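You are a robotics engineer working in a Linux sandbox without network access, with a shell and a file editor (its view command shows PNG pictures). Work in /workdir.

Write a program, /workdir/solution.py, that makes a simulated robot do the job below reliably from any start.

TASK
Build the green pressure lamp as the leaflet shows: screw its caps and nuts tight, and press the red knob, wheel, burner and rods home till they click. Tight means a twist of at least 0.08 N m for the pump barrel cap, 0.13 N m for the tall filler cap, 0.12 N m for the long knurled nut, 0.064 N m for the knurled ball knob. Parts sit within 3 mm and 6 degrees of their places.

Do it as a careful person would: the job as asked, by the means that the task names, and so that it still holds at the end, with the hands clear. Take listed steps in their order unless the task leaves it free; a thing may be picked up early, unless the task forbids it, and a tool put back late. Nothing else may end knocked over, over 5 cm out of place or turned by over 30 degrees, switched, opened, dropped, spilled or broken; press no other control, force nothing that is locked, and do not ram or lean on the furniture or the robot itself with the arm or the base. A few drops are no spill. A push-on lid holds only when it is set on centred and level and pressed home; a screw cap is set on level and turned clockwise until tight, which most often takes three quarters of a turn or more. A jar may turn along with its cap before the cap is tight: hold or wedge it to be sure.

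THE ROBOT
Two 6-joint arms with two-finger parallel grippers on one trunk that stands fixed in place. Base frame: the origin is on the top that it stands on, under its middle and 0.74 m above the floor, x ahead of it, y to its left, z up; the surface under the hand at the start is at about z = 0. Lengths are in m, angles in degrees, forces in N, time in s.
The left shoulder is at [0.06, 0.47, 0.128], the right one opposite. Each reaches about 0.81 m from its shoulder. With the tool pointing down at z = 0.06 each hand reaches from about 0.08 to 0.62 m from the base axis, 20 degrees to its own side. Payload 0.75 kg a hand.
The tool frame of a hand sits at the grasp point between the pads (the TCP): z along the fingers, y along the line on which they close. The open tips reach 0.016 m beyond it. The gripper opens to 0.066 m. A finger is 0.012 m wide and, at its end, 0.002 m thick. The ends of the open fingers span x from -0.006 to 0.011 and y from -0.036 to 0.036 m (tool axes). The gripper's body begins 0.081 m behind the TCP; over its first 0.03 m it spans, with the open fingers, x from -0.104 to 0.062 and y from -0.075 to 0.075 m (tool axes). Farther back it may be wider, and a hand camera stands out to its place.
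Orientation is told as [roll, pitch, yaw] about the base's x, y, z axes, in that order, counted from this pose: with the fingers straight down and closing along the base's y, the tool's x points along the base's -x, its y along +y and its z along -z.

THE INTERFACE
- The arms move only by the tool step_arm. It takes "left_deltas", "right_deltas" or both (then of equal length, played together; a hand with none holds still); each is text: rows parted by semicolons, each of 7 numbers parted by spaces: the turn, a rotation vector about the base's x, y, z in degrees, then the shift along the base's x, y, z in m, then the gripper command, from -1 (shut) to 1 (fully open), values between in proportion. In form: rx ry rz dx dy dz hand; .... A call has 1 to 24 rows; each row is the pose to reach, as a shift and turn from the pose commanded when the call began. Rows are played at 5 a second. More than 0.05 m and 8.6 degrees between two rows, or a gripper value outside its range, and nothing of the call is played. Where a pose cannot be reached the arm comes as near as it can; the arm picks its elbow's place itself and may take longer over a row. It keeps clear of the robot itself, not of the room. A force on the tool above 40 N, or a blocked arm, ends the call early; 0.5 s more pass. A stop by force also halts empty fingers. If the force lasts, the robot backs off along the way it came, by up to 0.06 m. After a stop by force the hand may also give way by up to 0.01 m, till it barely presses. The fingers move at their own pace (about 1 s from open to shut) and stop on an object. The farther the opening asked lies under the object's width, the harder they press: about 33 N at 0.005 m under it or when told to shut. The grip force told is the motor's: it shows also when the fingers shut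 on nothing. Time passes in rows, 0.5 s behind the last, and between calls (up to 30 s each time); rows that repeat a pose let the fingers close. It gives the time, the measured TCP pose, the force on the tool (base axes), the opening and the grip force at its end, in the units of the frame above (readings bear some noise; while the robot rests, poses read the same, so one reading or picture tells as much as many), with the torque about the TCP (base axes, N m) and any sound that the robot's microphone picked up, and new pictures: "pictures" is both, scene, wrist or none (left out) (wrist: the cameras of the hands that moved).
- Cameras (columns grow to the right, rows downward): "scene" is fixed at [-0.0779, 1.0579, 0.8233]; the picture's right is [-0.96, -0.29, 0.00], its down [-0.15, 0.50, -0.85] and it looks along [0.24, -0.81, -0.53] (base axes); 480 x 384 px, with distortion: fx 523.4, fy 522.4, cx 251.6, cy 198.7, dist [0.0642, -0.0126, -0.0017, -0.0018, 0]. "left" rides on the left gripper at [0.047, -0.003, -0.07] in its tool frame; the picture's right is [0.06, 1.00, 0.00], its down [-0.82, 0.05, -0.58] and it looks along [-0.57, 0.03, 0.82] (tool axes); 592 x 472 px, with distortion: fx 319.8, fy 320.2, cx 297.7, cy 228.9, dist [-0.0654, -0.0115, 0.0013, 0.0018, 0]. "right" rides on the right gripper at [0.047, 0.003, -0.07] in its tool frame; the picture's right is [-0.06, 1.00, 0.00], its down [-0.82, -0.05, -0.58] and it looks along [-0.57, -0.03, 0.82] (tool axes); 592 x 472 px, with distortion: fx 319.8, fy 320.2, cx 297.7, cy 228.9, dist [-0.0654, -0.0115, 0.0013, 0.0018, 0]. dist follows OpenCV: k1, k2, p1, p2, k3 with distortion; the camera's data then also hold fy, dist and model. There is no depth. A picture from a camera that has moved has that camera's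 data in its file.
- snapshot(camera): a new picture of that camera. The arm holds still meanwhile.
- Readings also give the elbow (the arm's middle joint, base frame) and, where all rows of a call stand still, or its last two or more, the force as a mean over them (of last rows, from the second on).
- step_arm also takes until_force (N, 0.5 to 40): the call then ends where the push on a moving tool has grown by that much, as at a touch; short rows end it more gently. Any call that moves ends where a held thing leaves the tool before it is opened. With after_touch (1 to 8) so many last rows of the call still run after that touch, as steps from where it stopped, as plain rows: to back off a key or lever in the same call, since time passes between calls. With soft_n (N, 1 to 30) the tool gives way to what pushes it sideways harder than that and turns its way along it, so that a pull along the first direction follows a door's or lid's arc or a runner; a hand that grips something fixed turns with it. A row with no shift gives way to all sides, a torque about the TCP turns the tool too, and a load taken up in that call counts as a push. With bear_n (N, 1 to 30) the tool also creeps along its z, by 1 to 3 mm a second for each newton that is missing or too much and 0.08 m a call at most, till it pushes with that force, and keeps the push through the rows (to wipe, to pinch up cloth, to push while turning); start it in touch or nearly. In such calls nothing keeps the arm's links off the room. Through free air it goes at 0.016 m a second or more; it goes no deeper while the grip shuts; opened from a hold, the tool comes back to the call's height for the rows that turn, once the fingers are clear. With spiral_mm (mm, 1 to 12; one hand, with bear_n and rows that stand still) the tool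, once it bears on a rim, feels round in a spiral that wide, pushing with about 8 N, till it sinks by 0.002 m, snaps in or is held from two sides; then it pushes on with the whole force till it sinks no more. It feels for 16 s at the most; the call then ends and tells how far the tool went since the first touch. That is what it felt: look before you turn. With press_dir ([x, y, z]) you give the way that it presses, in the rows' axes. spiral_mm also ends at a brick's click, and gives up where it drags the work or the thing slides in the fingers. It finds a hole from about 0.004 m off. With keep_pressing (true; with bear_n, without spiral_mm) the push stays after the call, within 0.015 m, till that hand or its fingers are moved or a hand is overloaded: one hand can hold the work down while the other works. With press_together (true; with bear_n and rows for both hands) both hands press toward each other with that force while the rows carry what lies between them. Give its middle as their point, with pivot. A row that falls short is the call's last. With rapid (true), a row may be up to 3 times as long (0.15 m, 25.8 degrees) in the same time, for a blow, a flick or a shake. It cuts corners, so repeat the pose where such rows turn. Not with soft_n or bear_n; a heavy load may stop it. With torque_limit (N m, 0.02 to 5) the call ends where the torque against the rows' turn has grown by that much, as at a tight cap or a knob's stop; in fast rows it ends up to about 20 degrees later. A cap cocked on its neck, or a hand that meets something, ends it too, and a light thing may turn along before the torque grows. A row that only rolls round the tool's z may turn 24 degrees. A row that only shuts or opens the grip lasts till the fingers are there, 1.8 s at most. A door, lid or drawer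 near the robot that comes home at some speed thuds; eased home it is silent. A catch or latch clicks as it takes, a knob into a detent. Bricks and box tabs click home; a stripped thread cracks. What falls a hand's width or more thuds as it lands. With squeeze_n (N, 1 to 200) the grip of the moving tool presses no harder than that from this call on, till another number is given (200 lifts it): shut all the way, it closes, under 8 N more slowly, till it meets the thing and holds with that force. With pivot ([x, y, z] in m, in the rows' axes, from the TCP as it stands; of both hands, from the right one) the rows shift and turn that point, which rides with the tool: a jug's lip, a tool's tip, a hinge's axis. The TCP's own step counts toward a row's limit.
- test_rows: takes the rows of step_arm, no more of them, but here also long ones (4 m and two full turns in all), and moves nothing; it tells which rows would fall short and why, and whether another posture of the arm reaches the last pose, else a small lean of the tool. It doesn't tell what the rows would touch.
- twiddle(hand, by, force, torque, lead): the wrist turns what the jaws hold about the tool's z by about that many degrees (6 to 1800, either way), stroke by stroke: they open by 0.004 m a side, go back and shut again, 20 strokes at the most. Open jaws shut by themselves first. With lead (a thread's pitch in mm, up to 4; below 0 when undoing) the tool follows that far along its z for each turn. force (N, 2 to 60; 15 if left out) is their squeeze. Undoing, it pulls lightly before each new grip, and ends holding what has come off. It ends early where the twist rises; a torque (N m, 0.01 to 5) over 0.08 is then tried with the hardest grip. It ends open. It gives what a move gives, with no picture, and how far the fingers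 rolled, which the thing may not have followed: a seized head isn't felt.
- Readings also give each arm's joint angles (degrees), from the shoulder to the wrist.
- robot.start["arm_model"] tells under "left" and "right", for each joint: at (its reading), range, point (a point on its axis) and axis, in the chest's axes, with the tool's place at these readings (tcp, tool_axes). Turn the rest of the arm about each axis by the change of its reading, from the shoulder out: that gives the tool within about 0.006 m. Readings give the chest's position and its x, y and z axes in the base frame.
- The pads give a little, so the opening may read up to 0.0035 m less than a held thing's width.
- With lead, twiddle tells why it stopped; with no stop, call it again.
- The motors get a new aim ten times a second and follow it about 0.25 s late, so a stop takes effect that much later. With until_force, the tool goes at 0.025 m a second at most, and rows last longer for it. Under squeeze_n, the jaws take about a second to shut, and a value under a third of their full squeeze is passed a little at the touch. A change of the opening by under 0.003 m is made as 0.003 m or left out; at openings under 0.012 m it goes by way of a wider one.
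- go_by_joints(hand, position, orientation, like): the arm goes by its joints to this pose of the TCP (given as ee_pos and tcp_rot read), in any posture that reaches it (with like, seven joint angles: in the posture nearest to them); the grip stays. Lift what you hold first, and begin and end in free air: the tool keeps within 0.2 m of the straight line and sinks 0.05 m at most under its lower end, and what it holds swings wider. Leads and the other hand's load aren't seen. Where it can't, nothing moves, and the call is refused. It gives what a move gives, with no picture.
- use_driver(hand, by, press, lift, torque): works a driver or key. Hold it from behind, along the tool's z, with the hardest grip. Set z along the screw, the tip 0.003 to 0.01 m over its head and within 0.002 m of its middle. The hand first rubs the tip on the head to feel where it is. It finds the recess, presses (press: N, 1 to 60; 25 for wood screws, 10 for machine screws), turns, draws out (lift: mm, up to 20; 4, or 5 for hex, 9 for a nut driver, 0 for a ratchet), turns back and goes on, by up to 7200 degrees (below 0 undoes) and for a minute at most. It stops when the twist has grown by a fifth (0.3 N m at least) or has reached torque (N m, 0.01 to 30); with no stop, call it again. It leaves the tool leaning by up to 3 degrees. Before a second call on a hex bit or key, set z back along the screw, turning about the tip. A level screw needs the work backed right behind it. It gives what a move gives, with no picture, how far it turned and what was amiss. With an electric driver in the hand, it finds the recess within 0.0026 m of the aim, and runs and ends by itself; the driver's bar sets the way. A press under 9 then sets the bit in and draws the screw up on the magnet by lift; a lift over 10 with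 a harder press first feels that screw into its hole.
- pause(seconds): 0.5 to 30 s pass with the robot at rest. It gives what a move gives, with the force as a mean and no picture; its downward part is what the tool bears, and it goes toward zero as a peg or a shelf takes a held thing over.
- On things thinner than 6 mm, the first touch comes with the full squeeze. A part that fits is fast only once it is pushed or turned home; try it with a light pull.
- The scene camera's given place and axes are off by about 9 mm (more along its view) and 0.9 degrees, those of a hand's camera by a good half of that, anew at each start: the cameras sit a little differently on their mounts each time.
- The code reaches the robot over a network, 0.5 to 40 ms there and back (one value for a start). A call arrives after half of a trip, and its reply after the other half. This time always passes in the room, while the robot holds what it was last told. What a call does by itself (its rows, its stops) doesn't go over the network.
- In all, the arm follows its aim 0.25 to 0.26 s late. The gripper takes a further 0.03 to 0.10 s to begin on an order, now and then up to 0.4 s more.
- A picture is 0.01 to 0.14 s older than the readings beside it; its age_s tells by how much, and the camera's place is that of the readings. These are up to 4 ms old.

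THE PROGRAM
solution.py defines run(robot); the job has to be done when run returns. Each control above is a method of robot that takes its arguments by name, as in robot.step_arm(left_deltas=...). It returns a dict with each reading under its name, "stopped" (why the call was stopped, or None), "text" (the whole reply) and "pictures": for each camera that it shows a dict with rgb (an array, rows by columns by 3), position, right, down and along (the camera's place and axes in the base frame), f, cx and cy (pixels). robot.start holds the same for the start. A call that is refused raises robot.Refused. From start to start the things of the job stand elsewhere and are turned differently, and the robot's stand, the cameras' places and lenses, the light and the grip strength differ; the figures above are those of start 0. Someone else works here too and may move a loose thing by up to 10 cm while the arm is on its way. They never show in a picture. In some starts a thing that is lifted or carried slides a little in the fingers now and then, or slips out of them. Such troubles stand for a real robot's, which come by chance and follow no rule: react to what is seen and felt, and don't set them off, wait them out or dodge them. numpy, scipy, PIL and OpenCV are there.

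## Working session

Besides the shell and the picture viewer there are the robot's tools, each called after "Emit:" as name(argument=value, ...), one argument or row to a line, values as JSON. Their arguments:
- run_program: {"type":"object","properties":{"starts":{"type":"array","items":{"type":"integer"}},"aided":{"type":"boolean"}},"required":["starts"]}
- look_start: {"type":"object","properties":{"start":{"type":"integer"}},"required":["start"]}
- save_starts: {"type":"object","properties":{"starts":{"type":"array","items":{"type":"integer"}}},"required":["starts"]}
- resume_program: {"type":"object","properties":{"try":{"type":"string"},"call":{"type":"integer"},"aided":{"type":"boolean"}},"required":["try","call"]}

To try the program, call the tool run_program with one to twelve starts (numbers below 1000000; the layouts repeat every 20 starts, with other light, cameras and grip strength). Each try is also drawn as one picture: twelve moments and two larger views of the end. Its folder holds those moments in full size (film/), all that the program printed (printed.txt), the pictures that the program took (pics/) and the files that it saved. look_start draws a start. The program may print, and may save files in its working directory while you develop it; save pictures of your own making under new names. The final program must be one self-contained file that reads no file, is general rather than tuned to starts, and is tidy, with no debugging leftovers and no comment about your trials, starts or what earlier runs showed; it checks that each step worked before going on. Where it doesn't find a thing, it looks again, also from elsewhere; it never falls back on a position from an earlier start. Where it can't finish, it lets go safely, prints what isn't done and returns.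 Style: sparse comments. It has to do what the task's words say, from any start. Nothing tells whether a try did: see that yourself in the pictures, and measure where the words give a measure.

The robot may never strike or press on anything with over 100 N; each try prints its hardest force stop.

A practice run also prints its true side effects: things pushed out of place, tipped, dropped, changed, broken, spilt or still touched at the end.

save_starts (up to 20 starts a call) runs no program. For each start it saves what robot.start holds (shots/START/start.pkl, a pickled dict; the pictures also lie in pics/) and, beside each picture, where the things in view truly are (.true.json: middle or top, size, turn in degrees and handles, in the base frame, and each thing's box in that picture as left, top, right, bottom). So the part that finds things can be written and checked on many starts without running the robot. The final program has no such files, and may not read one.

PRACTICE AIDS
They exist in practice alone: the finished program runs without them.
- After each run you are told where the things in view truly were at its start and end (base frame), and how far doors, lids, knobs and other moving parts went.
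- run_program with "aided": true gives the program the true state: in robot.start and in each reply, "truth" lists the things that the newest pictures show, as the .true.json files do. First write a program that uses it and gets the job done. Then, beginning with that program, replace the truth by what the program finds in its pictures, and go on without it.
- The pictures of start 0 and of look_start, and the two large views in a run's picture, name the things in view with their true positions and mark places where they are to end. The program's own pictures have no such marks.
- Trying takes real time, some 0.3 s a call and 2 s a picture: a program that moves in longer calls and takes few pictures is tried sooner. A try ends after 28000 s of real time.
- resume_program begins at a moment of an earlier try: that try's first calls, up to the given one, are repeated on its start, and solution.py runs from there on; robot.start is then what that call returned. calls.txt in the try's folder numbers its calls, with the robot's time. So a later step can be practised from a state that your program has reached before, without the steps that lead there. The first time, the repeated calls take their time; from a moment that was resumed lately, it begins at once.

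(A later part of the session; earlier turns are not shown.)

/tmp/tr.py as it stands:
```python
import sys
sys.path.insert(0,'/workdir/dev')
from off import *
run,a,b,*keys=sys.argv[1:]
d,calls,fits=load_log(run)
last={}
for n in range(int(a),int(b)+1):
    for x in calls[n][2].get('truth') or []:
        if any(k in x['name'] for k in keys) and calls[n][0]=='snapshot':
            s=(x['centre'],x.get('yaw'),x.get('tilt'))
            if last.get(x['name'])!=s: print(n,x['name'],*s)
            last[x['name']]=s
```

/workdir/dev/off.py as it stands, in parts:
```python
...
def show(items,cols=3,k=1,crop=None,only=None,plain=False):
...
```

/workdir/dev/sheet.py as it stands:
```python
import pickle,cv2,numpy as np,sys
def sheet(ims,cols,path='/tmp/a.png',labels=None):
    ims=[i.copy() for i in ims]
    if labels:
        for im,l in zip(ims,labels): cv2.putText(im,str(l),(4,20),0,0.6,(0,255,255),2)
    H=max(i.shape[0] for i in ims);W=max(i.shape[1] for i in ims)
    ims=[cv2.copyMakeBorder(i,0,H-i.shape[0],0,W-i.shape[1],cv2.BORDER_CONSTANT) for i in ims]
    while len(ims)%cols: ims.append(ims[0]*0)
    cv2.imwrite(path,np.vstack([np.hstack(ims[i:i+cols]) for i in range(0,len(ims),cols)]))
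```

```bash
cd /workdir; for f in runs/01[3-6]_start*/out.txt; do awk -v f=$(dirname $f | sed 's/runs\///') '/ STEP /{s=$3" "$4} /gripped/{g=$1} /left the tool/{ if ($1!=l) print f, s, $1, "grip@" g, $6,$7,$8,$9,$10; l=$1} /heard: thud/{print f,s,$1,"THUD"} /slipped out/{print f,s,$1,"SLIPPED"} /RESULT/&&/False/{print f,s,"FAILED"}' $f; done
```

```text
013_start30 pump cap FAILED
013_start30 knob  FAILED
013_start30 strainer  FAILED
013_start30 wheel  FAILED
013_start30 filler cap FAILED
013_start33 pump cap 87/108 grip@86/106 row 7 (right hand): the
013_start34 ball  FAILED
013_start36 ring  FAILED
013_start36 ball  FAILED
013_start37 baffle  167/185 grip@163/181 row 5 (left hand): the
013_start37 baffle  194/226 grip@193/224 row 6 (left hand): the
013_start37 nut  FAILED
013_start37 rod 1 FAILED
013_start37 rod 4 FAILED
013_start38 rod 2 FAILED
013_start39 nut  FAILED
013_start39 rod 1 FAILED
013_start39 rod 2 FAILED
013_start39 rod 3 FAILED
013_start39 rod 4 FAILED
013_start39 ring  FAILED
013_start47 collar  FAILED
013_start47 plate  FAILED
013_start47 baffle  FAILED
013_start47 nut  FAILED
013_start47 burner  FAILED
013_start47 rod 1 FAILED
014_start0 pump cap 257/276 grip@213/244 row 1 (right hand): the
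015_start40 hood  FAILED
015_start42 ring  1593/1602 grip@1592/1600 row 7 (left hand): the
015_start43 globe  1646/1711 SLIPPED
015_start44 ring  FAILED
015_start45 rod 1 FAILED
015_start46 rod 1 1169/1178 THUD
015_start46 rod 1 1222/1304 THUD
015_start46 rod 1 FAILED
015_start48 plate  FAILED
015_start49 hood  1731/1716 grip@1727/1709 row 11 (right hand): the
015_start49 hood  1731/1716 THUD
015_start49 hood  1818/1808 THUD
015_start49 ball  2296/2199 THUD
015_start49 ball  2328/2256 THUD
015_start49 ball  FAILED
015_start50 rod 2 FAILED
015_start54 ball  2021/2122 grip@2020/2119 row 7 (right hand): the
015_start54 ball  2100/2233 grip@2086/2214 row 1 (right hand): the
016_start55 filler cap 594/608 grip@593/604 row 10 (left hand): the
016_start55 baffle  815/833 grip@811/826 row 16 (left hand): the
016_start56 ball  1759/1676 grip@1755/1671 row 6 (right hand): the
016_start56 ball  1894/1833 THUD
016_start56 ball  2621/2568 THUD
016_start57 rod 1 1328/1310 THUD
016_start57 rod 1 1367/1377 THUD
016_start57 rod 1 FAILED
016_start60 ball  2290/2181 grip@2289/2179 row 4 (right hand): the
016_start60 ball  2855/2738 grip@2841/2722 row 11 (right hand): the
016_start62 baffle  714/690 grip@713/688 row 7 (left hand): the
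016_start62 baffle  715/691 grip@713/688 row 1 (left hand): the
016_start62 nut  842/827 grip@841/825 row 7 (right hand): the
016_start62 rod 1 FAILED
016_start63 rod 1 1244/1205 THUD
016_start63 rod 1 1327/1404 THUD
016_start63 rod 1 FAILED
016_start64 ball  2150/2084 grip@2149/2082 row 5 (right hand): the
016_start64 ball  2231/2160 grip@2230/2157 row 5 (right hand): the
016_start69 nut  886/890 grip@882/885 row 8 (left hand): the
016_start69 ring  1723/1717 grip@1722/1715 row 7 (left hand): the
016_start69 ball  2733/2713 grip@2731/2710 row 1 (right hand): the
```

```bash
cd /workdir; p(){ echo "== $1 $2"; R=016 /tmp/seg $1 "$2" | awk -F/ -v a=$3 -v b=$4 '$1>=a && $1<=b || /plan/ && $1<=b' | grep -v " fit\|creep\|turn " | cut -c1-190; }; p 55 "filler cap" 585 600; p 55 baffle 800 1100 | head -70; p 62 baffle 705 720; p 62 nut 835 850; p 69 nut 875 890; p 69 ring 1715 1730; p 56 ball 1750 1762
```

```text
== 55 filler cap
587/597    observe filler cap True (0.3 60.4 82.1|0.9 -1.2 -4.9) local (-0.2 58.5 69.9|1.0 -1.2 -2.3)
587/597    stroke False borne 0.02 (-0.2 58.5 69.9|1.0 -1.2 -2.3) tank (-2.3 2.0 12.3|-0.0 0.1 -2.6)
593/604    gripped opening 25.5 [-2.5  0.8 -0.9]
594/608    >> step_arm stopped in row 10 (left hand): the held thing left the tool; the commanded pose is now the measured one stopped in row 10 (left hand): the held thing left the tool; th
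== 55 baffle
810/825    at grasp (-0.6 -0.1 1.4|0.5 0.4 0.3)
811/826    gripped opening 24.4 [ 1.  -0.5  8.9]
814/828    observe baffle True (-54.4 260.1 57.8|0.1 0.6 0.1) local (1.2 0.0 18.6|-176.4 24.6 -16.5)
815/833    >> step_arm stopped in row 16 (left hand): the held thing left the tool; the commanded pose is now the measured one stopped in row 16 (left hand): the held thing left the tool; th
815/833 TROUBLE the left arm was stopped on its way 
824/846   find baffle 0.05 (7.5 17.9 134.0|-1.2 16.1 94.8) baffle 0.03 (7.4 17.8 134.3|-11.7 7.2 -17.2) baffle -0.15 (8.8 18.3 142.8|-151.6 -89.9 6.0)
826/850   inspect baffle [0.55] [181.] [0.28] best 0.55 lead 9.28 (7.3 17.9 134.0|-1.1 16.9 95.7)
830/857   inspect baffle [0.58] [469.] [0.31] best 0.58 lead 9.31 (7.5 17.5 134.4|-0.8 17.0 97.7)
830/857   watch 57 best 1.39 own 0.20 far 0.20 slope 14
843/873    at grasp (-1.0 0.5 1.6|-0.5 -0.5 0.1)
844/874    gripped opening 24.8 [-6.  -6.4  0.8]
847/876    observe baffle True (6.3 17.9 173.4|-1.1 16.3 97.6) local (-2.2 -0.1 17.7|-173.9 0.3 -45.5)
851/886    observe baffle True (3.7 8.0 157.1|0.6 -0.1 -22.4) local (-2.3 -0.1 17.8|-174.2 0.2 -45.4)
856/888    observe baffle True (4.0 4.9 145.2|0.1 0.2 -22.4) local (-2.3 -0.1 17.8|-174.1 0.2 -45.4)
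861/890    observe baffle True (2.9 5.3 142.8|-0.6 0.3 -22.4) local (-2.3 -0.1 17.7|-174.1 0.1 -45.5)
863/892    gate 0 (3.5 5.5 140.4|-1.1 0.1 -22.6) off [0.1  0.19 2.08]
864/894    down (5.4 5.4 133.2|-0.6 -0.7 -22.6) short 7.9 [ 1.6  8.7 15.6]
868/896    observe baffle True (4.2 6.8 141.6|2.8 12.7 -21.5) local (-3.7 -0.1 16.8|-166.7 1.9 -66.0)
872/899    gate 0 (3.3 5.7 139.7|1.7 0.2 -20.7) off [-0.24  0.32  1.47]
873/900 TROUBLE the right arm was stopped 
875/902   watch 16 best 2.22 own 0.17 far 0.50 slope 14
882/920    observe baffle True (-82.2 -239.5 52.2|1.7 1.4 90.1) local (-3.7 -0.1 16.8|-166.7 1.5 -65.8)
887/924    observe baffle True (-79.4 -239.9 26.6|-0.0 0.2 90.1) local (-3.7 -0.1 16.8|-166.7 1.4 -65.9)
892/926    observe baffle True (-80.8 -240.8 21.3|0.2 0.5 90.0) local (-3.7 -0.1 16.8|-166.6 1.3 -66.0)
895/928    gate 0 (-80.0 -239.8 20.2|0.3 0.2 89.9) off [0.03 0.18 2.17]
897/930    down (-78.7 -239.8 12.4|0.5 0.0 90.3) short 0.4 [-1.8 -0.7 10.9]
902/933    observe baffle True (-80.6 -240.1 12.4|0.2 0.1 89.9) local (-80.6 -240.1 12.4|0.2 0.1 89.9)
903/934   watch 56 best 1.22 own 0.08 far 0.20 slope 14
915/952    at grasp (0.6 0.0 1.3|-0.2 -0.6 -0.0)
916/953    gripped opening 24.4 [-3.1 -2.1 10.2]
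919/955    observe baffle True (-80.8 -238.5 48.2|0.1 0.2 89.5) local (3.2 -0.0 18.5|44.5 -163.7 -4.5)
922/961    observe baffle True (4.1 4.6 154.2|0.4 -0.7 -22.3) local (2.7 -0.0 19.5|44.7 -164.8 -3.7)
927/963    observe baffle True (4.8 6.8 146.6|-0.4 0.4 -22.4) local (2.7 -0.0 19.5|44.8 -164.8 -3.8)
932/966    observe baffle True (4.2 5.8 143.9|0.1 -0.6 -22.3) local (2.7 -0.0 19.5|44.7 -164.9 -3.7)
936/969    gate 0 (3.3 5.5 138.9|0.1 -0.6 -22.1) off [-0.3  -0.36  0.59]
938/972    down (4.5 5.9 134.9|2.0 -0.7 -22.5) short 9.6 [ 3.9  7.1 12.3]
942/974    observe baffle True (3.1 6.5 145.3|-0.2 8.6 -22.2) local (3.9 0.1 19.1|42.5 -156.0 -6.0)
946/977    gate 0 (3.5 5.5 139.8|-0.4 -0.2 -22.5) off [-0.13 -0.56  1.53]
948/980    down (4.0 6.5 138.0|2.4 -1.3 -21.8) short 12.7 [ 2.5  6.8 11.4]
952/982    observe baffle True (3.9 7.1 142.9|1.5 0.8 -21.7) local (4.2 0.1 19.2|41.9 -154.0 -6.8)
953/983    gate 0 (3.9 5.6 140.4|1.3 0.4 -21.9) off [ 0.16 -0.61  2.1 ]
955/986    down (5.2 5.9 134.5|2.0 -0.7 -21.8) short 9.2 [-0.8 -3.6 14.3]
959/988    observe baffle True (3.5 5.5 141.2|-3.3 13.0 -21.3) local (6.0 0.1 20.0|37.7 -140.3 -11.6)
963/991    gate 0 (3.9 7.6 141.0|-0.2 0.2 -22.3) off [0.21 1.56 2.7 ]
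966/996    down (6.3 7.0 134.9|2.0 -0.4 -21.2) short 9.6 [-2.2 -4.6 18.5]
970/997    observe baffle True (5.7 8.1 140.5|-2.2 10.4 -21.3) local (7.7 0.0 19.8|35.1 -129.3 -15.1)
974/1001 TROUBLE the right arm was stopped 
981/1010   inspect baffle [0.11] [481.] [-0.16] best 0.11 lead 8.84 (7.5 -40.1 246.0|-8.5 11.9 57.3)
983/1014   inspect baffle [0.09] [687.] [-0.18] best 0.09 lead 8.82 (7.8 -39.8 245.4|-9.1 11.6 55.6)
983/1014 TROUBLE the baffle is not where it was 
984/1014 Traceback (most recent call last):
984/1014 END wall 1824 cpu 82
== 62 baffle
712/687    at grasp (-0.2 -1.1 0.7|-0.5 -0.4 -0.1)
713/688    gripped opening 25.1 [-1.6  2.1  9.9]
714/690    >> step_arm stopped in row 7 (left hand): the held thing left the tool; the commanded pose is now the measured one stopped in row 7 (left hand): the held thing left the tool; the 
714/690 TROUBLE the left arm was stopped 
715/691    >> step_arm stopped in row 1 (left hand): the held thing left the tool; the commanded pose is now the measured one stopped in row 1 (left hand): the held thing left the tool; the 
== 62 nut
840/824    at grasp (-0.2 0.2 1.7|0.3 -0.8 -0.2)
841/825    gripped opening 20.0 [-0.1  3.   8.2]
842/827    >> step_arm stopped in row 7 (right hand): the held thing left the tool; the commanded pose is now the measured one stopped in row 7 (right hand): the held thing left the tool; th
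842/827 TROUBLE the right arm was stopped 
== 69 nut
881/884    at grasp (0.7 -0.4 1.9|0.2 -0.6 -0.1)
882/885    gripped opening 18.9 [ 0.1 -0.2  5.5]
885/887    observe nut True (-54.5 167.4 55.8|38.8 -86.4 33.6) local (-19.3 0.3 17.8|-0.4 111.3 -0.6)
886/890    >> step_arm stopped in row 8 (left hand): the held thing left the tool; the commanded pose is now the measured one stopped in row 8 (left hand): the held thing left the tool; the 
886/890 TROUBLE the left arm was stopped on its way 
== 69 ring
1721/1714    at grasp (-0.8 -0.1 1.1|-0.2 -0.4 -0.2)
1722/1715    gripped opening 2.5 [-2.4 -1.4  5.8]
1723/1717    >> step_arm stopped in row 7 (left hand): the held thing left the tool; the commanded pose is now the measured one stopped in row 7 (left hand): the held thing left the tool; th
1723/1717 TROUBLE the left arm was stopped 
== 56 ball
1750/1667    >> step_arm None head pan, tilt: [-4.8, 56.3]
1751/1668    >> step_arm None head pan, tilt: [-4.8, 56.3]
1752/1668    >> step_arm None head pan, tilt: [-4.8, 56.3]
1753/1669    >> step_arm None head pan, tilt: [-4.8, 56.3]
1754/1670    >> step_arm None head pan, tilt: [-4.8, 56.3]
1754/1670    at grasp (0.1 0.2 0.5|-0.0 0.3 0.2)
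1755/1671    >> step_arm None head pan, tilt: [-4.8, 56.3]
1755/1671    gripped opening 23.9 [0.5 0.7 2.2]
1756/1673    >> step_arm None head pan, tilt: [-4.8, 56.3]
1758/1673    observe ball True (-109.2 -83.2 47.9|-4.2 -2.8 -0.4) local (8.3 -0.1 20.0|126.8 -97.0 -33.1)
1759/1676    >> step_arm stopped in row 6 (right hand): the held thing left the tool; the commanded pose is now the measured one head pan, tilt: [-4.8, 56.3]|stopped in row 6 (right hand): t
1759/1676 TROUBLE the right arm was stopped on its way 
1760/1677    >> step_arm None head pan, tilt: [-4.8, 56.3]
1761/1678    >> step_arm None head pan, tilt: [-4.8, 56.3]
1762/1678    >> step_arm None head pan, tilt: [-4.8, 56.3]
```

```bash
cd /workdir/dev; tail -25 ../runs/016_start55/out.txt | cut -c1-200; cat p8_survey.py | sed -n 60,136p; cat > /tmp/v.py <<'E'
from off import *
show([('016_start55',[813,826,830,860,861,935-4,932,942])],cols=4,k=1.6,crop=('baffle',(0,0,0),200),only=['plate','baffle','tank'])
E
python /tmp/tr.py 016_start55 800 980 baffle plate; OMP_NUM_THREADS=1 PYTHONPATH=$PYTHONPATH:. python /tmp/v.py
```

```text
<run_path>.Trouble: the baffle is not where it was

During handling of the above exception, another exception occurred:

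Traceback (most recent call last):
  File "solution.py", line 2227, in run
    try: f(REC)
         ~^^^^^
  File "solution.py", line 2302, in run
    if do(world, ALL) and START % 4 < 2: poptest(world)
       ~~^^^^^^^^^^^^
  File "solution.py", line 2276, in do
    ok = build_in(world, STEP[n])
  File "solution.py", line 2157, in build_in
    free_hand(arm, step)
    ~~~~~~~~~^^^^^^^^^^^
  File "solution.py", line 2107, in free_hand
    world.lose(part)
    ~~~~~~~~~~^^^^^^
  File "solution.py", line 823, in lose
    thing.local, thing.parent = self.things.pop(thing.name).T, None
                                ~~~~~~~~~~~~~~~^^^^^^^^^^^^
KeyError: 'baffle'

984/1014 END wall 1824 cpu 82
    tiles = sorted(itertools.product((-220, -20, 110), range(-400, 401, 200)), key=lambda at: norm(at - start))
    stops = [(np.r_[start, 15], 130, [last]), *[(np.r_[at, 15], 110, []) for at in tiles]]
    if norm(start - seat[:2, 3] / MM) < 40:
        stops.insert(0, (apply(seat, world.kit[name].middle) / MM, 55,
                         [last, *[shifted(seat, h * Z) for h in np.arange(0, step.place.lift(world), 7 * MM)]]))
    for at, half, likely in stops:
        for turn in (-50, 50, 0):
            for arm in by_nearness(world, at * MM):
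                out = at * MM - arm.base[:3, 3]
                with contextlib.suppress(Trouble):
                    aim(arm, at * MM, np.arctan2(out[1], out[0]) / DEG + turn, 62 if at[2] < 50 else 45, 0.28)
                    views.append(look(arm))
                    break
        find(world, {name: np.minimum(at[:2] + [[-half], [half]], (200, 520))}, views[-6:], True, likely)
        with contextlib.suppress(Trouble):
            if name in world.things:
                return inspect(world, world.things[name])
    world.last_seen[name] = last
    raise Trouble(f'the {name} is nowhere to be seen')


def wide_hole(view, part, known, height):
    """The evidence that the nut's end at this height has the wide hole, not the narrow one; 0 where it is unseen."""
    P = apply(part.T, [r * MM * heading(a) + height * Z for r in (4.7, 8.2) for a in np.arange(12) * np.pi / 6])
    eye, uv = view.T[:3, 3], view.project(P)
    seen = view.within(uv) & (cast([part, *known, *view.hands], eye, unit(P - eye))[0] > norm(P - eye, axis=1) - 0.5 * MM)
    inner, outer = view.tones(view.sample(view.rgb, uv[None])[0])[:, 0].reshape(2, -1)
    return (unit(eye - P[0]) @ part.T[:3, 2]) ** 2 * (ramp(outer - inner, 0.1, 0.6) * seen.reshape(2, -1).all(0)).mean()


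def which_way(part, views, known):
    """Fits a part to the pictures, also end over end, and the ball every way round.
    Gives the best pose, its match and whether it is clearly the best."""
    R, middle = part.T[:3, :3], apply(part.T, part.middle)
    turns = attitudes(part, True) if part.name == 'ball' else [R, R @ rot(X * np.pi)][:2 - (part.name in LARGE)]
    ghosts = [part.at(frame(middle - R @ part.middle, R)) for R in turns]
    shares, counts = np.array([polish(ghost, views, known, spread(2, 5)) for ghost in ghosts]).T
    axes = np.array([ghost.T[:3, 2] for ghost in ghosts])
    merits = (shares - 0.3) * counts / max(counts.mean(), 1) + 0.03 * axes[:, 2]
    if part.name == 'nut':
        merits += [sum(wide_hole(view, ghost, known, 0) - wide_hole(view, ghost, known, 2 * part.middle[2])
                       for view in views) for ghost in ghosts]
    k = merits.argmax()
    lead = merits[k] - merits[axes @ axes[k] < 0.7].max(initial=-9)
    say('  inspect', part.name, shares[:2], counts[:2], merits[:2], 'best %.2f lead %.2f' % (shares[k], lead), pose(ghosts[k].T))  #D
    return ghosts[k].T, shares.max(), lead >= {'nut': 0.5, 'ball': 0.06}.get(part.name, 0)


def inspect(world, part):
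    """Looks closely at a part from two sides or more, and makes out which end is which."""
    views, axis, known = [], part.T[:3, 2], [t for t in world.things.values() if t is not part]
    points = apply(part.T, part.cloud)
    part.local = shifted(part.local, max((floor(points) - points[:, 2]).max(), 0) * Z)
    middle, outline = apply(part.T, part.middle), apply(part.T, part.outline)

    def suits(i):
        eye = middle - far[i] * lines[i]
        return (cast(known, eye, unit(outline - eye))[0] > norm(outline - eye, axis=1) - 2 * MM).mean() > clear

    for clear, arm in itertools.product((0.85, 0.85, 0.5, 0.1), by_nearness(world, middle)):
        Q, lines, far, roll = sights(arm, middle, np.array([0.13, 0.18, 0.24]) + part.sizes.max(), (28, 40, 52, 64))
        cost = 4 * np.abs(np.abs(lines @ axis) - 0.72) + 6 * far + 0.2 * np.abs(roll)
        for view in views:
            cost += 5 * np.maximum(lines @ unit(middle - view.T[:3, 3]) - 0.6, 0)
        with contextlib.suppress(Trouble):
            visit(arm, Q, cost, suits)
            views.append(look(arm))
        T, share, certain = which_way(part, views, known)
        if len(views) > 1 and (certain or share < enough(part) - 0.08):
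            break
    if share < enough(part) - 0.08:
        world.lose(part)
        raise Trouble(f'the {part.name} is not where it was')
    host = world.things['tank'] if middle[2] > 0.07 else world.board
    if len(part.shapes) == 1 and abs(T[2, 2]) < 0.9:
        T = T @ spot(0, 0, 0, np.arctan2(T[2, 1], T[2, 0]) / DEG)
    world.put(part.name, inv(host.T) @ T, spread(0.7, 1.5), host).firm = True
800 burner plate [0.314, -0.025, 0.128] -112.0 0
800 brass heat baffle [0.255, 0.232, 0.027] -90.0 0
813 brass heat baffle [0.256, 0.23, 0.063] -90.0 0
820 brass heat baffle [0.318, -0.011, 0.139] -108.0 15
846 brass heat baffle [0.317, -0.011, 0.178] -110.0 14
850 brass heat baffle [0.314, -0.022, 0.162] 129.0 1
855 brass heat baffle [0.314, -0.025, 0.15] 129.0 0
860 brass heat baffle [0.313, -0.024, 0.148] 129.0 0
867 brass heat baffle [0.315, -0.024, 0.147] 123.0 13
881 brass heat baffle [0.228, -0.269, 0.057] -125.0 2
886 brass heat baffle [0.231, -0.27, 0.032] -125.0 0
891 brass heat baffle [0.229, -0.271, 0.026] -125.0 0
901 brass heat baffle [0.229, -0.27, 0.017] -126.0 0
918 brass heat baffle [0.229, -0.268, 0.053] -129.0 0
921 brass heat baffle [0.314, -0.026, 0.159] 117.0 1
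926 brass heat baffle [0.315, -0.023, 0.152] 117.0 0
931 brass heat baffle [0.314, -0.024, 0.149] 117.0 1
941 brass heat baffle [0.314, -0.024, 0.15] 116.0 8
951 brass heat baffle [0.314, -0.024, 0.148] 117.0 2
958 brass heat baffle [0.314, -0.025, 0.147] 116.0 13
969 brass heat baffle [0.316, -0.022, 0.146] 116.0 10
```

View /tmp/a.png

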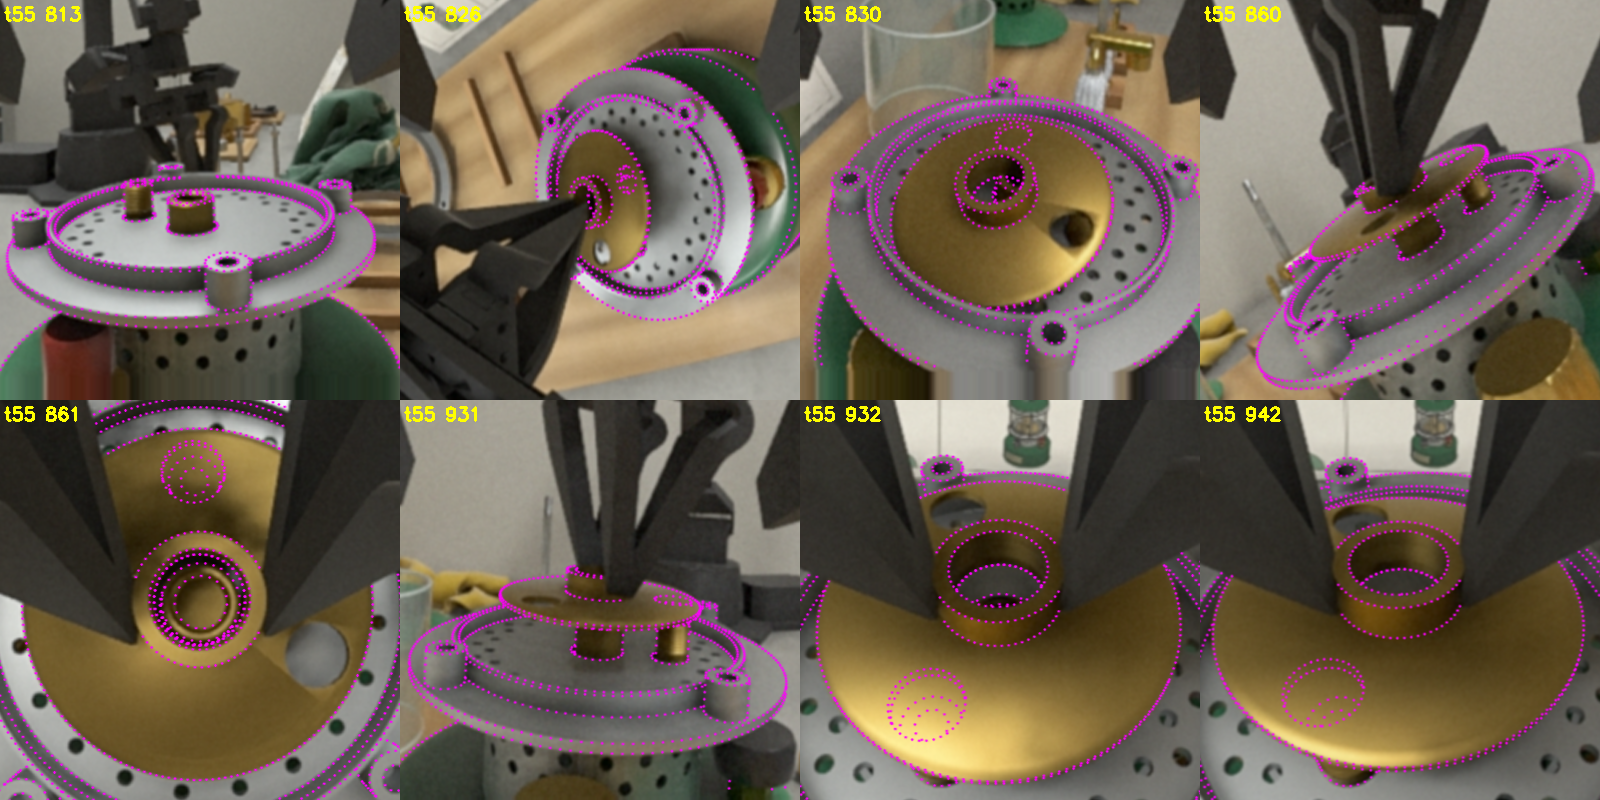

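```bash
cd /workdir; for a in "60 nut" "64 nut"; do set -- $a; echo "== $a"; R=016 /tmp/seg $1 nut | awk '/hold/{f=1} f' | grep "hold\|stroke\|TROUBLE\|gripped\|turn True [0-9][0-9][0-9]\|turn False" | cut -c1-150 | awk '/gripped/{g=$4; next} {print $0, (/stroke/? g:"")}' | head -44; done; echo; R=016 /tmp/seg 55 "filler cap" | awk '/hold/{f=1} f' | grep "hold\|stroke\|TROUBLE\|gripped\|turn True [0-9][0-9][0-9]\|turn False\|turn True 0" | cut -c1-150 | head -30
```

```text
== 60 nut
928/908   hold left cost 5.3 lean 4 turn 285 angle 180 [ -66.31   35.95   49.59    0.09   89.48 -107.86] 
928/908   hold right cost 2.6 lean 0 turn 240 angle 180 [ 63.8   29.6   60.46  -0.57  90.12 -57.97] 
945/934      turn True 180.0 179.6 [-28.74   9.77 147.34] [-0.5 -1.6  0.1] twist -0.03 lag 0.36 op 20.1 [(120.0, 0.147)] 
949/935    stroke False borne 0.00 (-27.2 0.2 120.2|0.2 1.5 -57.9) tank (-3.1 1.6 12.3|-0.0 0.2 -16.4) 20.1
953/943      turn True 180.0 179.4 [-29.19   9.91 148.62] [-0.9 -3.5 -0.3] twist -0.00 lag 0.54 op 20.1 [(-60.0, 0.146)] 
957/945    stroke False borne 0.00 (-27.3 0.1 119.9|-0.0 1.3 -57.9) tank (-3.3 1.2 12.3|-0.0 0.2 -16.1) 20.1
963/954      turn True 180.0 179.6 [-29.67   9.02 149.76] [-3.8 -5.8 -0.6] twist -0.05 lag 0.35 op 20.1 [(120.0, 0.145)] 
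967/956    stroke False borne 0.00 (-27.3 0.2 119.3|0.0 1.4 -57.8) tank (-3.5 1.2 12.3|-0.0 0.1 -16.0) 20.1
971/964      turn True 180.0 179.2 [-29.08   8.76 150.04] [-1.6 -4.5 -0.5] twist 0.01 lag 0.61 op 19.8 [(-61.0, 0.145)] 
975/965    stroke False borne 0.00 (-27.4 0.1 119.1|-0.4 1.0 -57.8) tank (-3.5 1.2 12.3|-0.0 0.1 -16.0) 19.8
982/975      turn True 180.0 179.5 [-28.64   9.44 151.14] [3.5 3.5 6.7] twist -0.03 lag 0.36 op 19.8 [(118.0, 0.145)] 
986/977    stroke False borne 0.00 (-27.5 0.1 119.1|-0.5 1.0 -57.8) tank (-3.8 1.5 12.3|-0.0 0.1 -16.3) 19.8
993/987      turn True 180.0 179.2 [-29.33   8.95 146.44] [-0.7 -1.5 -0.1] twist -0.01 lag 0.66 op 19.8 [(-62.0, 0.144)] 
997/989    stroke False borne 0.00 (-27.5 0.2 118.9|-0.5 0.6 -57.7) tank (-4.1 1.4 12.3|-0.0 0.1 -16.1) 19.8
1004/999      turn True 180.0 179.3 [-30.4    8.53 146.42] [-3.3 -6.8  0.3] twist -0.01 lag 0.66 op 19.8 [(118.0, 0.143)] 
1008/1000    stroke False borne 0.00 (-27.7 0.3 118.5|-0.4 0.8 -57.7) tank (-4.9 1.0 12.3|-0.0 0.1 -15.9) 19.8
1015/1010      turn True 180.0 179.2 [-30.03   7.71 147.43] [2.4 1.1 7. ] twist 0.12 lag 0.78 op 19.8 [(-63.0, 0.143)] 
1016/1011      turn True 181.5 180.8 [-30.01   7.75 147.44] [3.1 4.2 6.2] twist 0.05 lag 0.68 op 19.8 [(-65.0, 0.143)] 
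1017/1012      turn True 183.0 182.3 [-30.1    7.55 147.35] [3.3 4.7 7.6] twist 0.07 lag 0.68 op 19.8 [(-66.0, 0.143)] 
1018/1012      turn True 184.5 183.7 [-30.01   7.48 147.39] [-2.2 -7.7  0.3] twist 0.13 lag 0.80 op 19.8 [(-68.0, 0.143)] 
1019/1013      turn True 186.0 185.2 [-29.99   7.46 147.36] [3.7 3.5 7.3] twist 0.07 lag 0.77 op 19.8 [(-69.0, 0.143)] 
1023/1015    stroke False borne 0.10 (-27.6 0.4 118.3|-0.4 0.5 -57.7) tank (-5.1 0.7 12.3|-0.0 0.1 -15.8) 19.8
1039/1028    stroke True borne 0.23 (-27.2 0.1 118.0|0.0 0.6 -57.6) tank (-5.3 -0.6 12.3|-0.0 0.1 -18.8) 19.0
1042/1031 TROUBLE the nut is not tight  
1044/1032   hold left cost 6.2 lean 4 turn 195 angle 180 [-66.39  36.67  48.68  -0.33  89.86 -17.75] 
1044/1032   hold right cost 3.3 lean 0 turn 330 angle 180 [  63.72   29.39   61.15   -0.31   89.88 -148.11] 
1063/1051      turn False 3.3 3.3 [-30.     8.62 147.01] [-3.  -4.   0.6] twist -0.31 lag -0.01 op 18.6 [(-84.0, 0.142)] 
1071/1055    stroke True borne 0.21 (-26.9 0.4 117.5|0.5 0.2 -58.0) tank (-5.2 -0.1 12.3|-0.0 0.1 -18.7) 18.6
1074/1058 TROUBLE the nut is not tight  
1076/1060   hold left cost 6.5 lean 4 turn 255 angle 135 [-66.26  35.21  51.41  -0.45  87.57 -77.66] 
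1076/1060   hold right cost 4.5 lean 0 turn 225 angle 180 [ 64.06  30.51  59.38  -0.99  91.34 -42.79] 
1093/1078      turn False 2.0 2.0 [-27.76   6.61 155.81] [3.9 7.  4.9] twist -0.22 lag 0.04 op 18.6 [(-90.0, 0.142)] 
1100/1082    stroke True borne 0.23 (-26.9 1.2 114.9|0.7 0.8 -57.8) tank (-4.7 -1.3 12.3|-0.0 0.1 -19.5) 18.6
== 64 nut
896/871   hold left cost 11.9 lean 28 turn 195 angle 30 [-62.76  33.24  57.32  -2.65  63.01 -12.92] 
896/871   hold right cost 1.8 lean 0 turn 225 angle 180 [ 53.27  20.82  73.34   6.42  82.71 -48.02] 
912/895      turn True 180.0 179.8 [-30.3    3.19 149.13] [-2.9 -3.9  0.2] twist -0.03 lag 0.21 op 19.6 [(125.0, 0.147)] 
916/897    stroke False borne 0.00 (-27.0 0.9 119.7|1.5 1.4 -72.7) tank (-3.9 0.1 12.3|-0.0 0.1 -5.0) 19.6
923/907      turn True 180.0 179.3 [-30.36   3.95 148.82] [-4.  -3.1  0.3] twist 0.00 lag 0.76 op 19.6 [(-53.0, 0.146)] 
927/909    stroke False borne 0.00 (-27.0 0.8 119.5|1.1 1.0 -72.7) tank (-4.2 1.2 12.3|-0.0 0.1 -5.8) 19.6
934/919      turn True 180.0 179.6 [-31.68   4.4  147.84] [4.1 4.7 2.3] twist -0.04 lag 0.53 op 19.2 [(130.0, 0.145)] 
938/921    stroke False borne 0.00 (-27.0 0.8 118.7|1.0 1.2 -72.8) tank (-5.0 -0.3 12.3|-0.0 0.1 -5.0) 19.2
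945/932      turn True 180.0 179.6 [-31.95   2.54 145.76] [-2.3 -1.5 -0.9] twist 0.00 lag 0.36 op 19.6 [(-49.0, 0.145)] 
949/934    stroke False borne 0.00 (-27.0 0.6 118.2|1.0 0.9 -72.7) tank (-5.4 -0.5 12.3|-0.0 0.1 -4.8) 19.6
955/944      turn True 180.0 179.5 [-32.21   2.49 145.86] [-2.8 -1.5  0.4] twist -0.04 lag 0.55 op 19.6 [(132.0, 0.144)] 
959/946    stroke False borne 0.00 (-26.9 0.6 117.5|0.8 1.1 -72.8) tank (-5.8 -0.4 12.3|-0.0 0.1 -4.6) 19.6
965/955      turn True 180.0 179.2 [-31.88   2.16 144.96] [1.7 1.8 0. ] twist -0.04 lag 0.79 op 19.6 [(-48.0, 0.144)] 
969/957    stroke False borne 0.00 (-27.0 0.5 117.4|0.8 0.9 -72.7) tank (-5.6 -0.3 12.3|-0.0 0.1 -4.8) 19.6
975/968      turn True 180.0 179.7 [-32.21   2.33 144.74] [-2.1 -4.4 -0.4] twist -0.05 lag 0.32 op 19.6 [(132.0, 0.143)] 
979/969    stroke False borne 0.00 (-27.1 0.8 117.6|0.7 0.9 -72.8) tank (-6.1 -0.3 12.3|-0.0 0.1 -4.4) 19.6
986/980      turn True 180.0 179.4 [-31.49   1.69 145.12] [-5.  -7.1  0.9] twist -0.03 lag 0.71 op 19.6 [(-48.0, 0.143)] 
990/982    stroke False borne 0.00 (-27.1 0.8 117.6|0.6 0.7 -72.7) tank (-5.9 0.1 12.3|-0.0 0.1 -4.7) 19.6
997/991      turn False 35.5 35.5 [-32.68   1.56 145.24] [-0.4 -1.7  1.1] twist -0.19 lag 0.03 op 19.6 [(-83.0, 0.142)] 
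1010/999    stroke True borne 0.21 (-27.0 0.5 117.2|0.3 0.5 -72.8) tank (-5.8 -0.6 12.3|-0.0 0.1 -6.5) 19.2
1013/1002 TROUBLE the nut is not tight  
1016/1005   hold left cost 12.3 lean 24 turn 195 angle 30 [-62.42  34.53  55.07  -4.    65.99 -12.41] 
1016/1005   hold right cost 2.8 lean 0 turn 210 angle 180 [ 54.14  22.65  71.     5.24  85.29 -32.31] 
1031/1024      turn False 26.2 26.2 [-31.64   3.42 148.62] [1.  1.5 2.4] twist -0.36 lag 0.02 op 18.4 [(-99.0, 0.142)] 
1040/1029    stroke True borne 0.26 (-27.0 0.3 116.3|-1.2 -0.6 -72.6) tank (-5.3 -1.3 12.3|-0.0 0.1 -9.4) 20.0

496/478   hold left cost 2.5 lean 0 turn 225 angle 180 [-60.51  34.97  61.45   2.52  83.82 -45.72]
496/478   hold right cost 5.8 lean 4 turn 330 angle 180 [  61.89   42.64   47.4     1.06   85.65 -149.71]
512/499    gripped opening 30.0 [ 0.1 -0.7  0.1]
513/502      turn True 180.0 179.7 [ 13.67  56.35 101.18] [-0.6 -2.1  2.4] twist -0.01 lag 0.33 op 30.0 [(78.0, 0.096)]
517/504    stroke False borne 0.00 (-0.2 58.2 73.9|1.2 1.3 -2.0) tank (2.9 -1.2 12.3|-0.0 0.1 -12.1)
518/506      turn True 0.0 0.4 [ 13.31  57.54 100.39] [-3.4  5.2 -3.4] twist -0.09 lag -0.68 op 34.8 [(78.0, 0.096)]
523/510    gripped opening 30.0 [ 1.  -2.6  0.4]
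524/513      turn True 180.0 179.5 [14.63 56.03 98.86] [-1.8 -2.2  1.9] twist -0.04 lag 0.33 op 29.6 [(-101.0, 0.096)]
528/515    stroke False borne 0.00 (-0.7 58.6 72.0|1.5 0.6 -2.2) tank (2.7 -0.6 12.3|-0.0 0.1 -12.3)
529/518      turn True 0.0 0.1 [14.42 57.17 99.22] [-0.6  3.  -1.2] twist -0.09 lag -0.53 op 34.8 [(-101.0, 0.095)]
534/522    gripped opening 29.6 [ 0.  -2.8  3.1]
535/525      turn True 180.0 179.7 [17.47 56.3  96.9 ] [ 3.7 -6.2 -0.3] twist -0.02 lag 0.30 op 28.9 [(86.0, 0.095)]
539/527    stroke False borne 0.00 (-0.8 58.5 71.2|1.0 0.2 -2.4) tank (2.8 0.5 12.3|-0.0 0.1 -12.7)
540/530      turn True 0.0 0.6 [16.58 57.05 97.8 ] [-4.2  7.8 -3.5] twist -0.04 lag -0.86 op 34.8 [(86.0, 0.094)]
545/533    gripped opening 28.9 [-0.3 -1.3 -0.9]
546/537      turn True 180.0 179.7 [16.74 57.11 94.05] [ 1.1 -2.8 -0.1] twist -0.01 lag 0.34 op 28.5 [(-92.0, 0.094)]
550/539    stroke False borne 0.00 (-0.8 58.4 70.5|0.4 -0.1 -2.5) tank (2.3 1.0 12.3|-0.0 0.1 -12.9)
551/541      turn True 0.0 0.3 [16.13 57.97 94.79] [-1.8  2.8 -0.9] twist -0.07 lag -0.58 op 34.8 [(-2.0, 0.094)]
555/544    gripped opening 29.6 [ 0.2 -1.3  0.2]
557/553      turn True 128.0 127.6 [16.62 58.5  95.76] [ 2.4 -6.7 -0.7] twist 0.01 lag 0.36 op 29.2 [(-127.0, 0.094)]
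558/556      turn True 180.0 179.5 [15.06 56.85 95.38] [ 1.1 -3.   0.7] twist -0.00 lag 0.45 op 28.9 [(-178.0, 0.093)]
562/558    stroke False borne 0.01 (-0.6 58.5 70.2|0.7 -0.5 -2.4) tank (-0.2 1.0 12.3|-0.0 0.1 -11.4)
563/560      turn True 0.0 0.2 [12.22 57.18 95.39] [-3.6  4.3 -2. ] twist -0.03 lag -0.69 op 35.2 [(-72.0, 0.094)]
567/564    gripped opening 28.9 [ 1.2 -6.4  2.8]
569/572      turn True 128.0 127.7 [13.74 59.02 96.79] [ 2.4 -5.6  1.2] twist 0.01 lag 0.37 op 28.1 [(161.0, 0.094)]
570/575      turn True 180.0 179.7 [10.81 56.2  96.25] [ 0.  -2.4 -0.1] twist -0.00 lag 0.31 op 28.1 [(109.0, 0.093)]
574/577    stroke False borne 0.00 (-0.5 58.5 70.0|0.9 -0.8 -2.3) tank (-3.4 0.4 12.3|-0.0 0.1 -9.1)
575/580      turn True 0.0 0.6 [ 8.17 56.52 95.31] [-2.2  0.9 -2. ] twist -0.05 lag -0.84 op 35.5 [(-143.0, 0.093)]
580/584    gripped opening 27.8 [ 0.4 -0.2  0.1]
582/593      turn True 128.0 127.5 [10.11 60.33 95.68] [ 3.2 -1.5  0.1] twist -0.02 lag 0.53 op 27.4 [(89.0, 0.093)]
```

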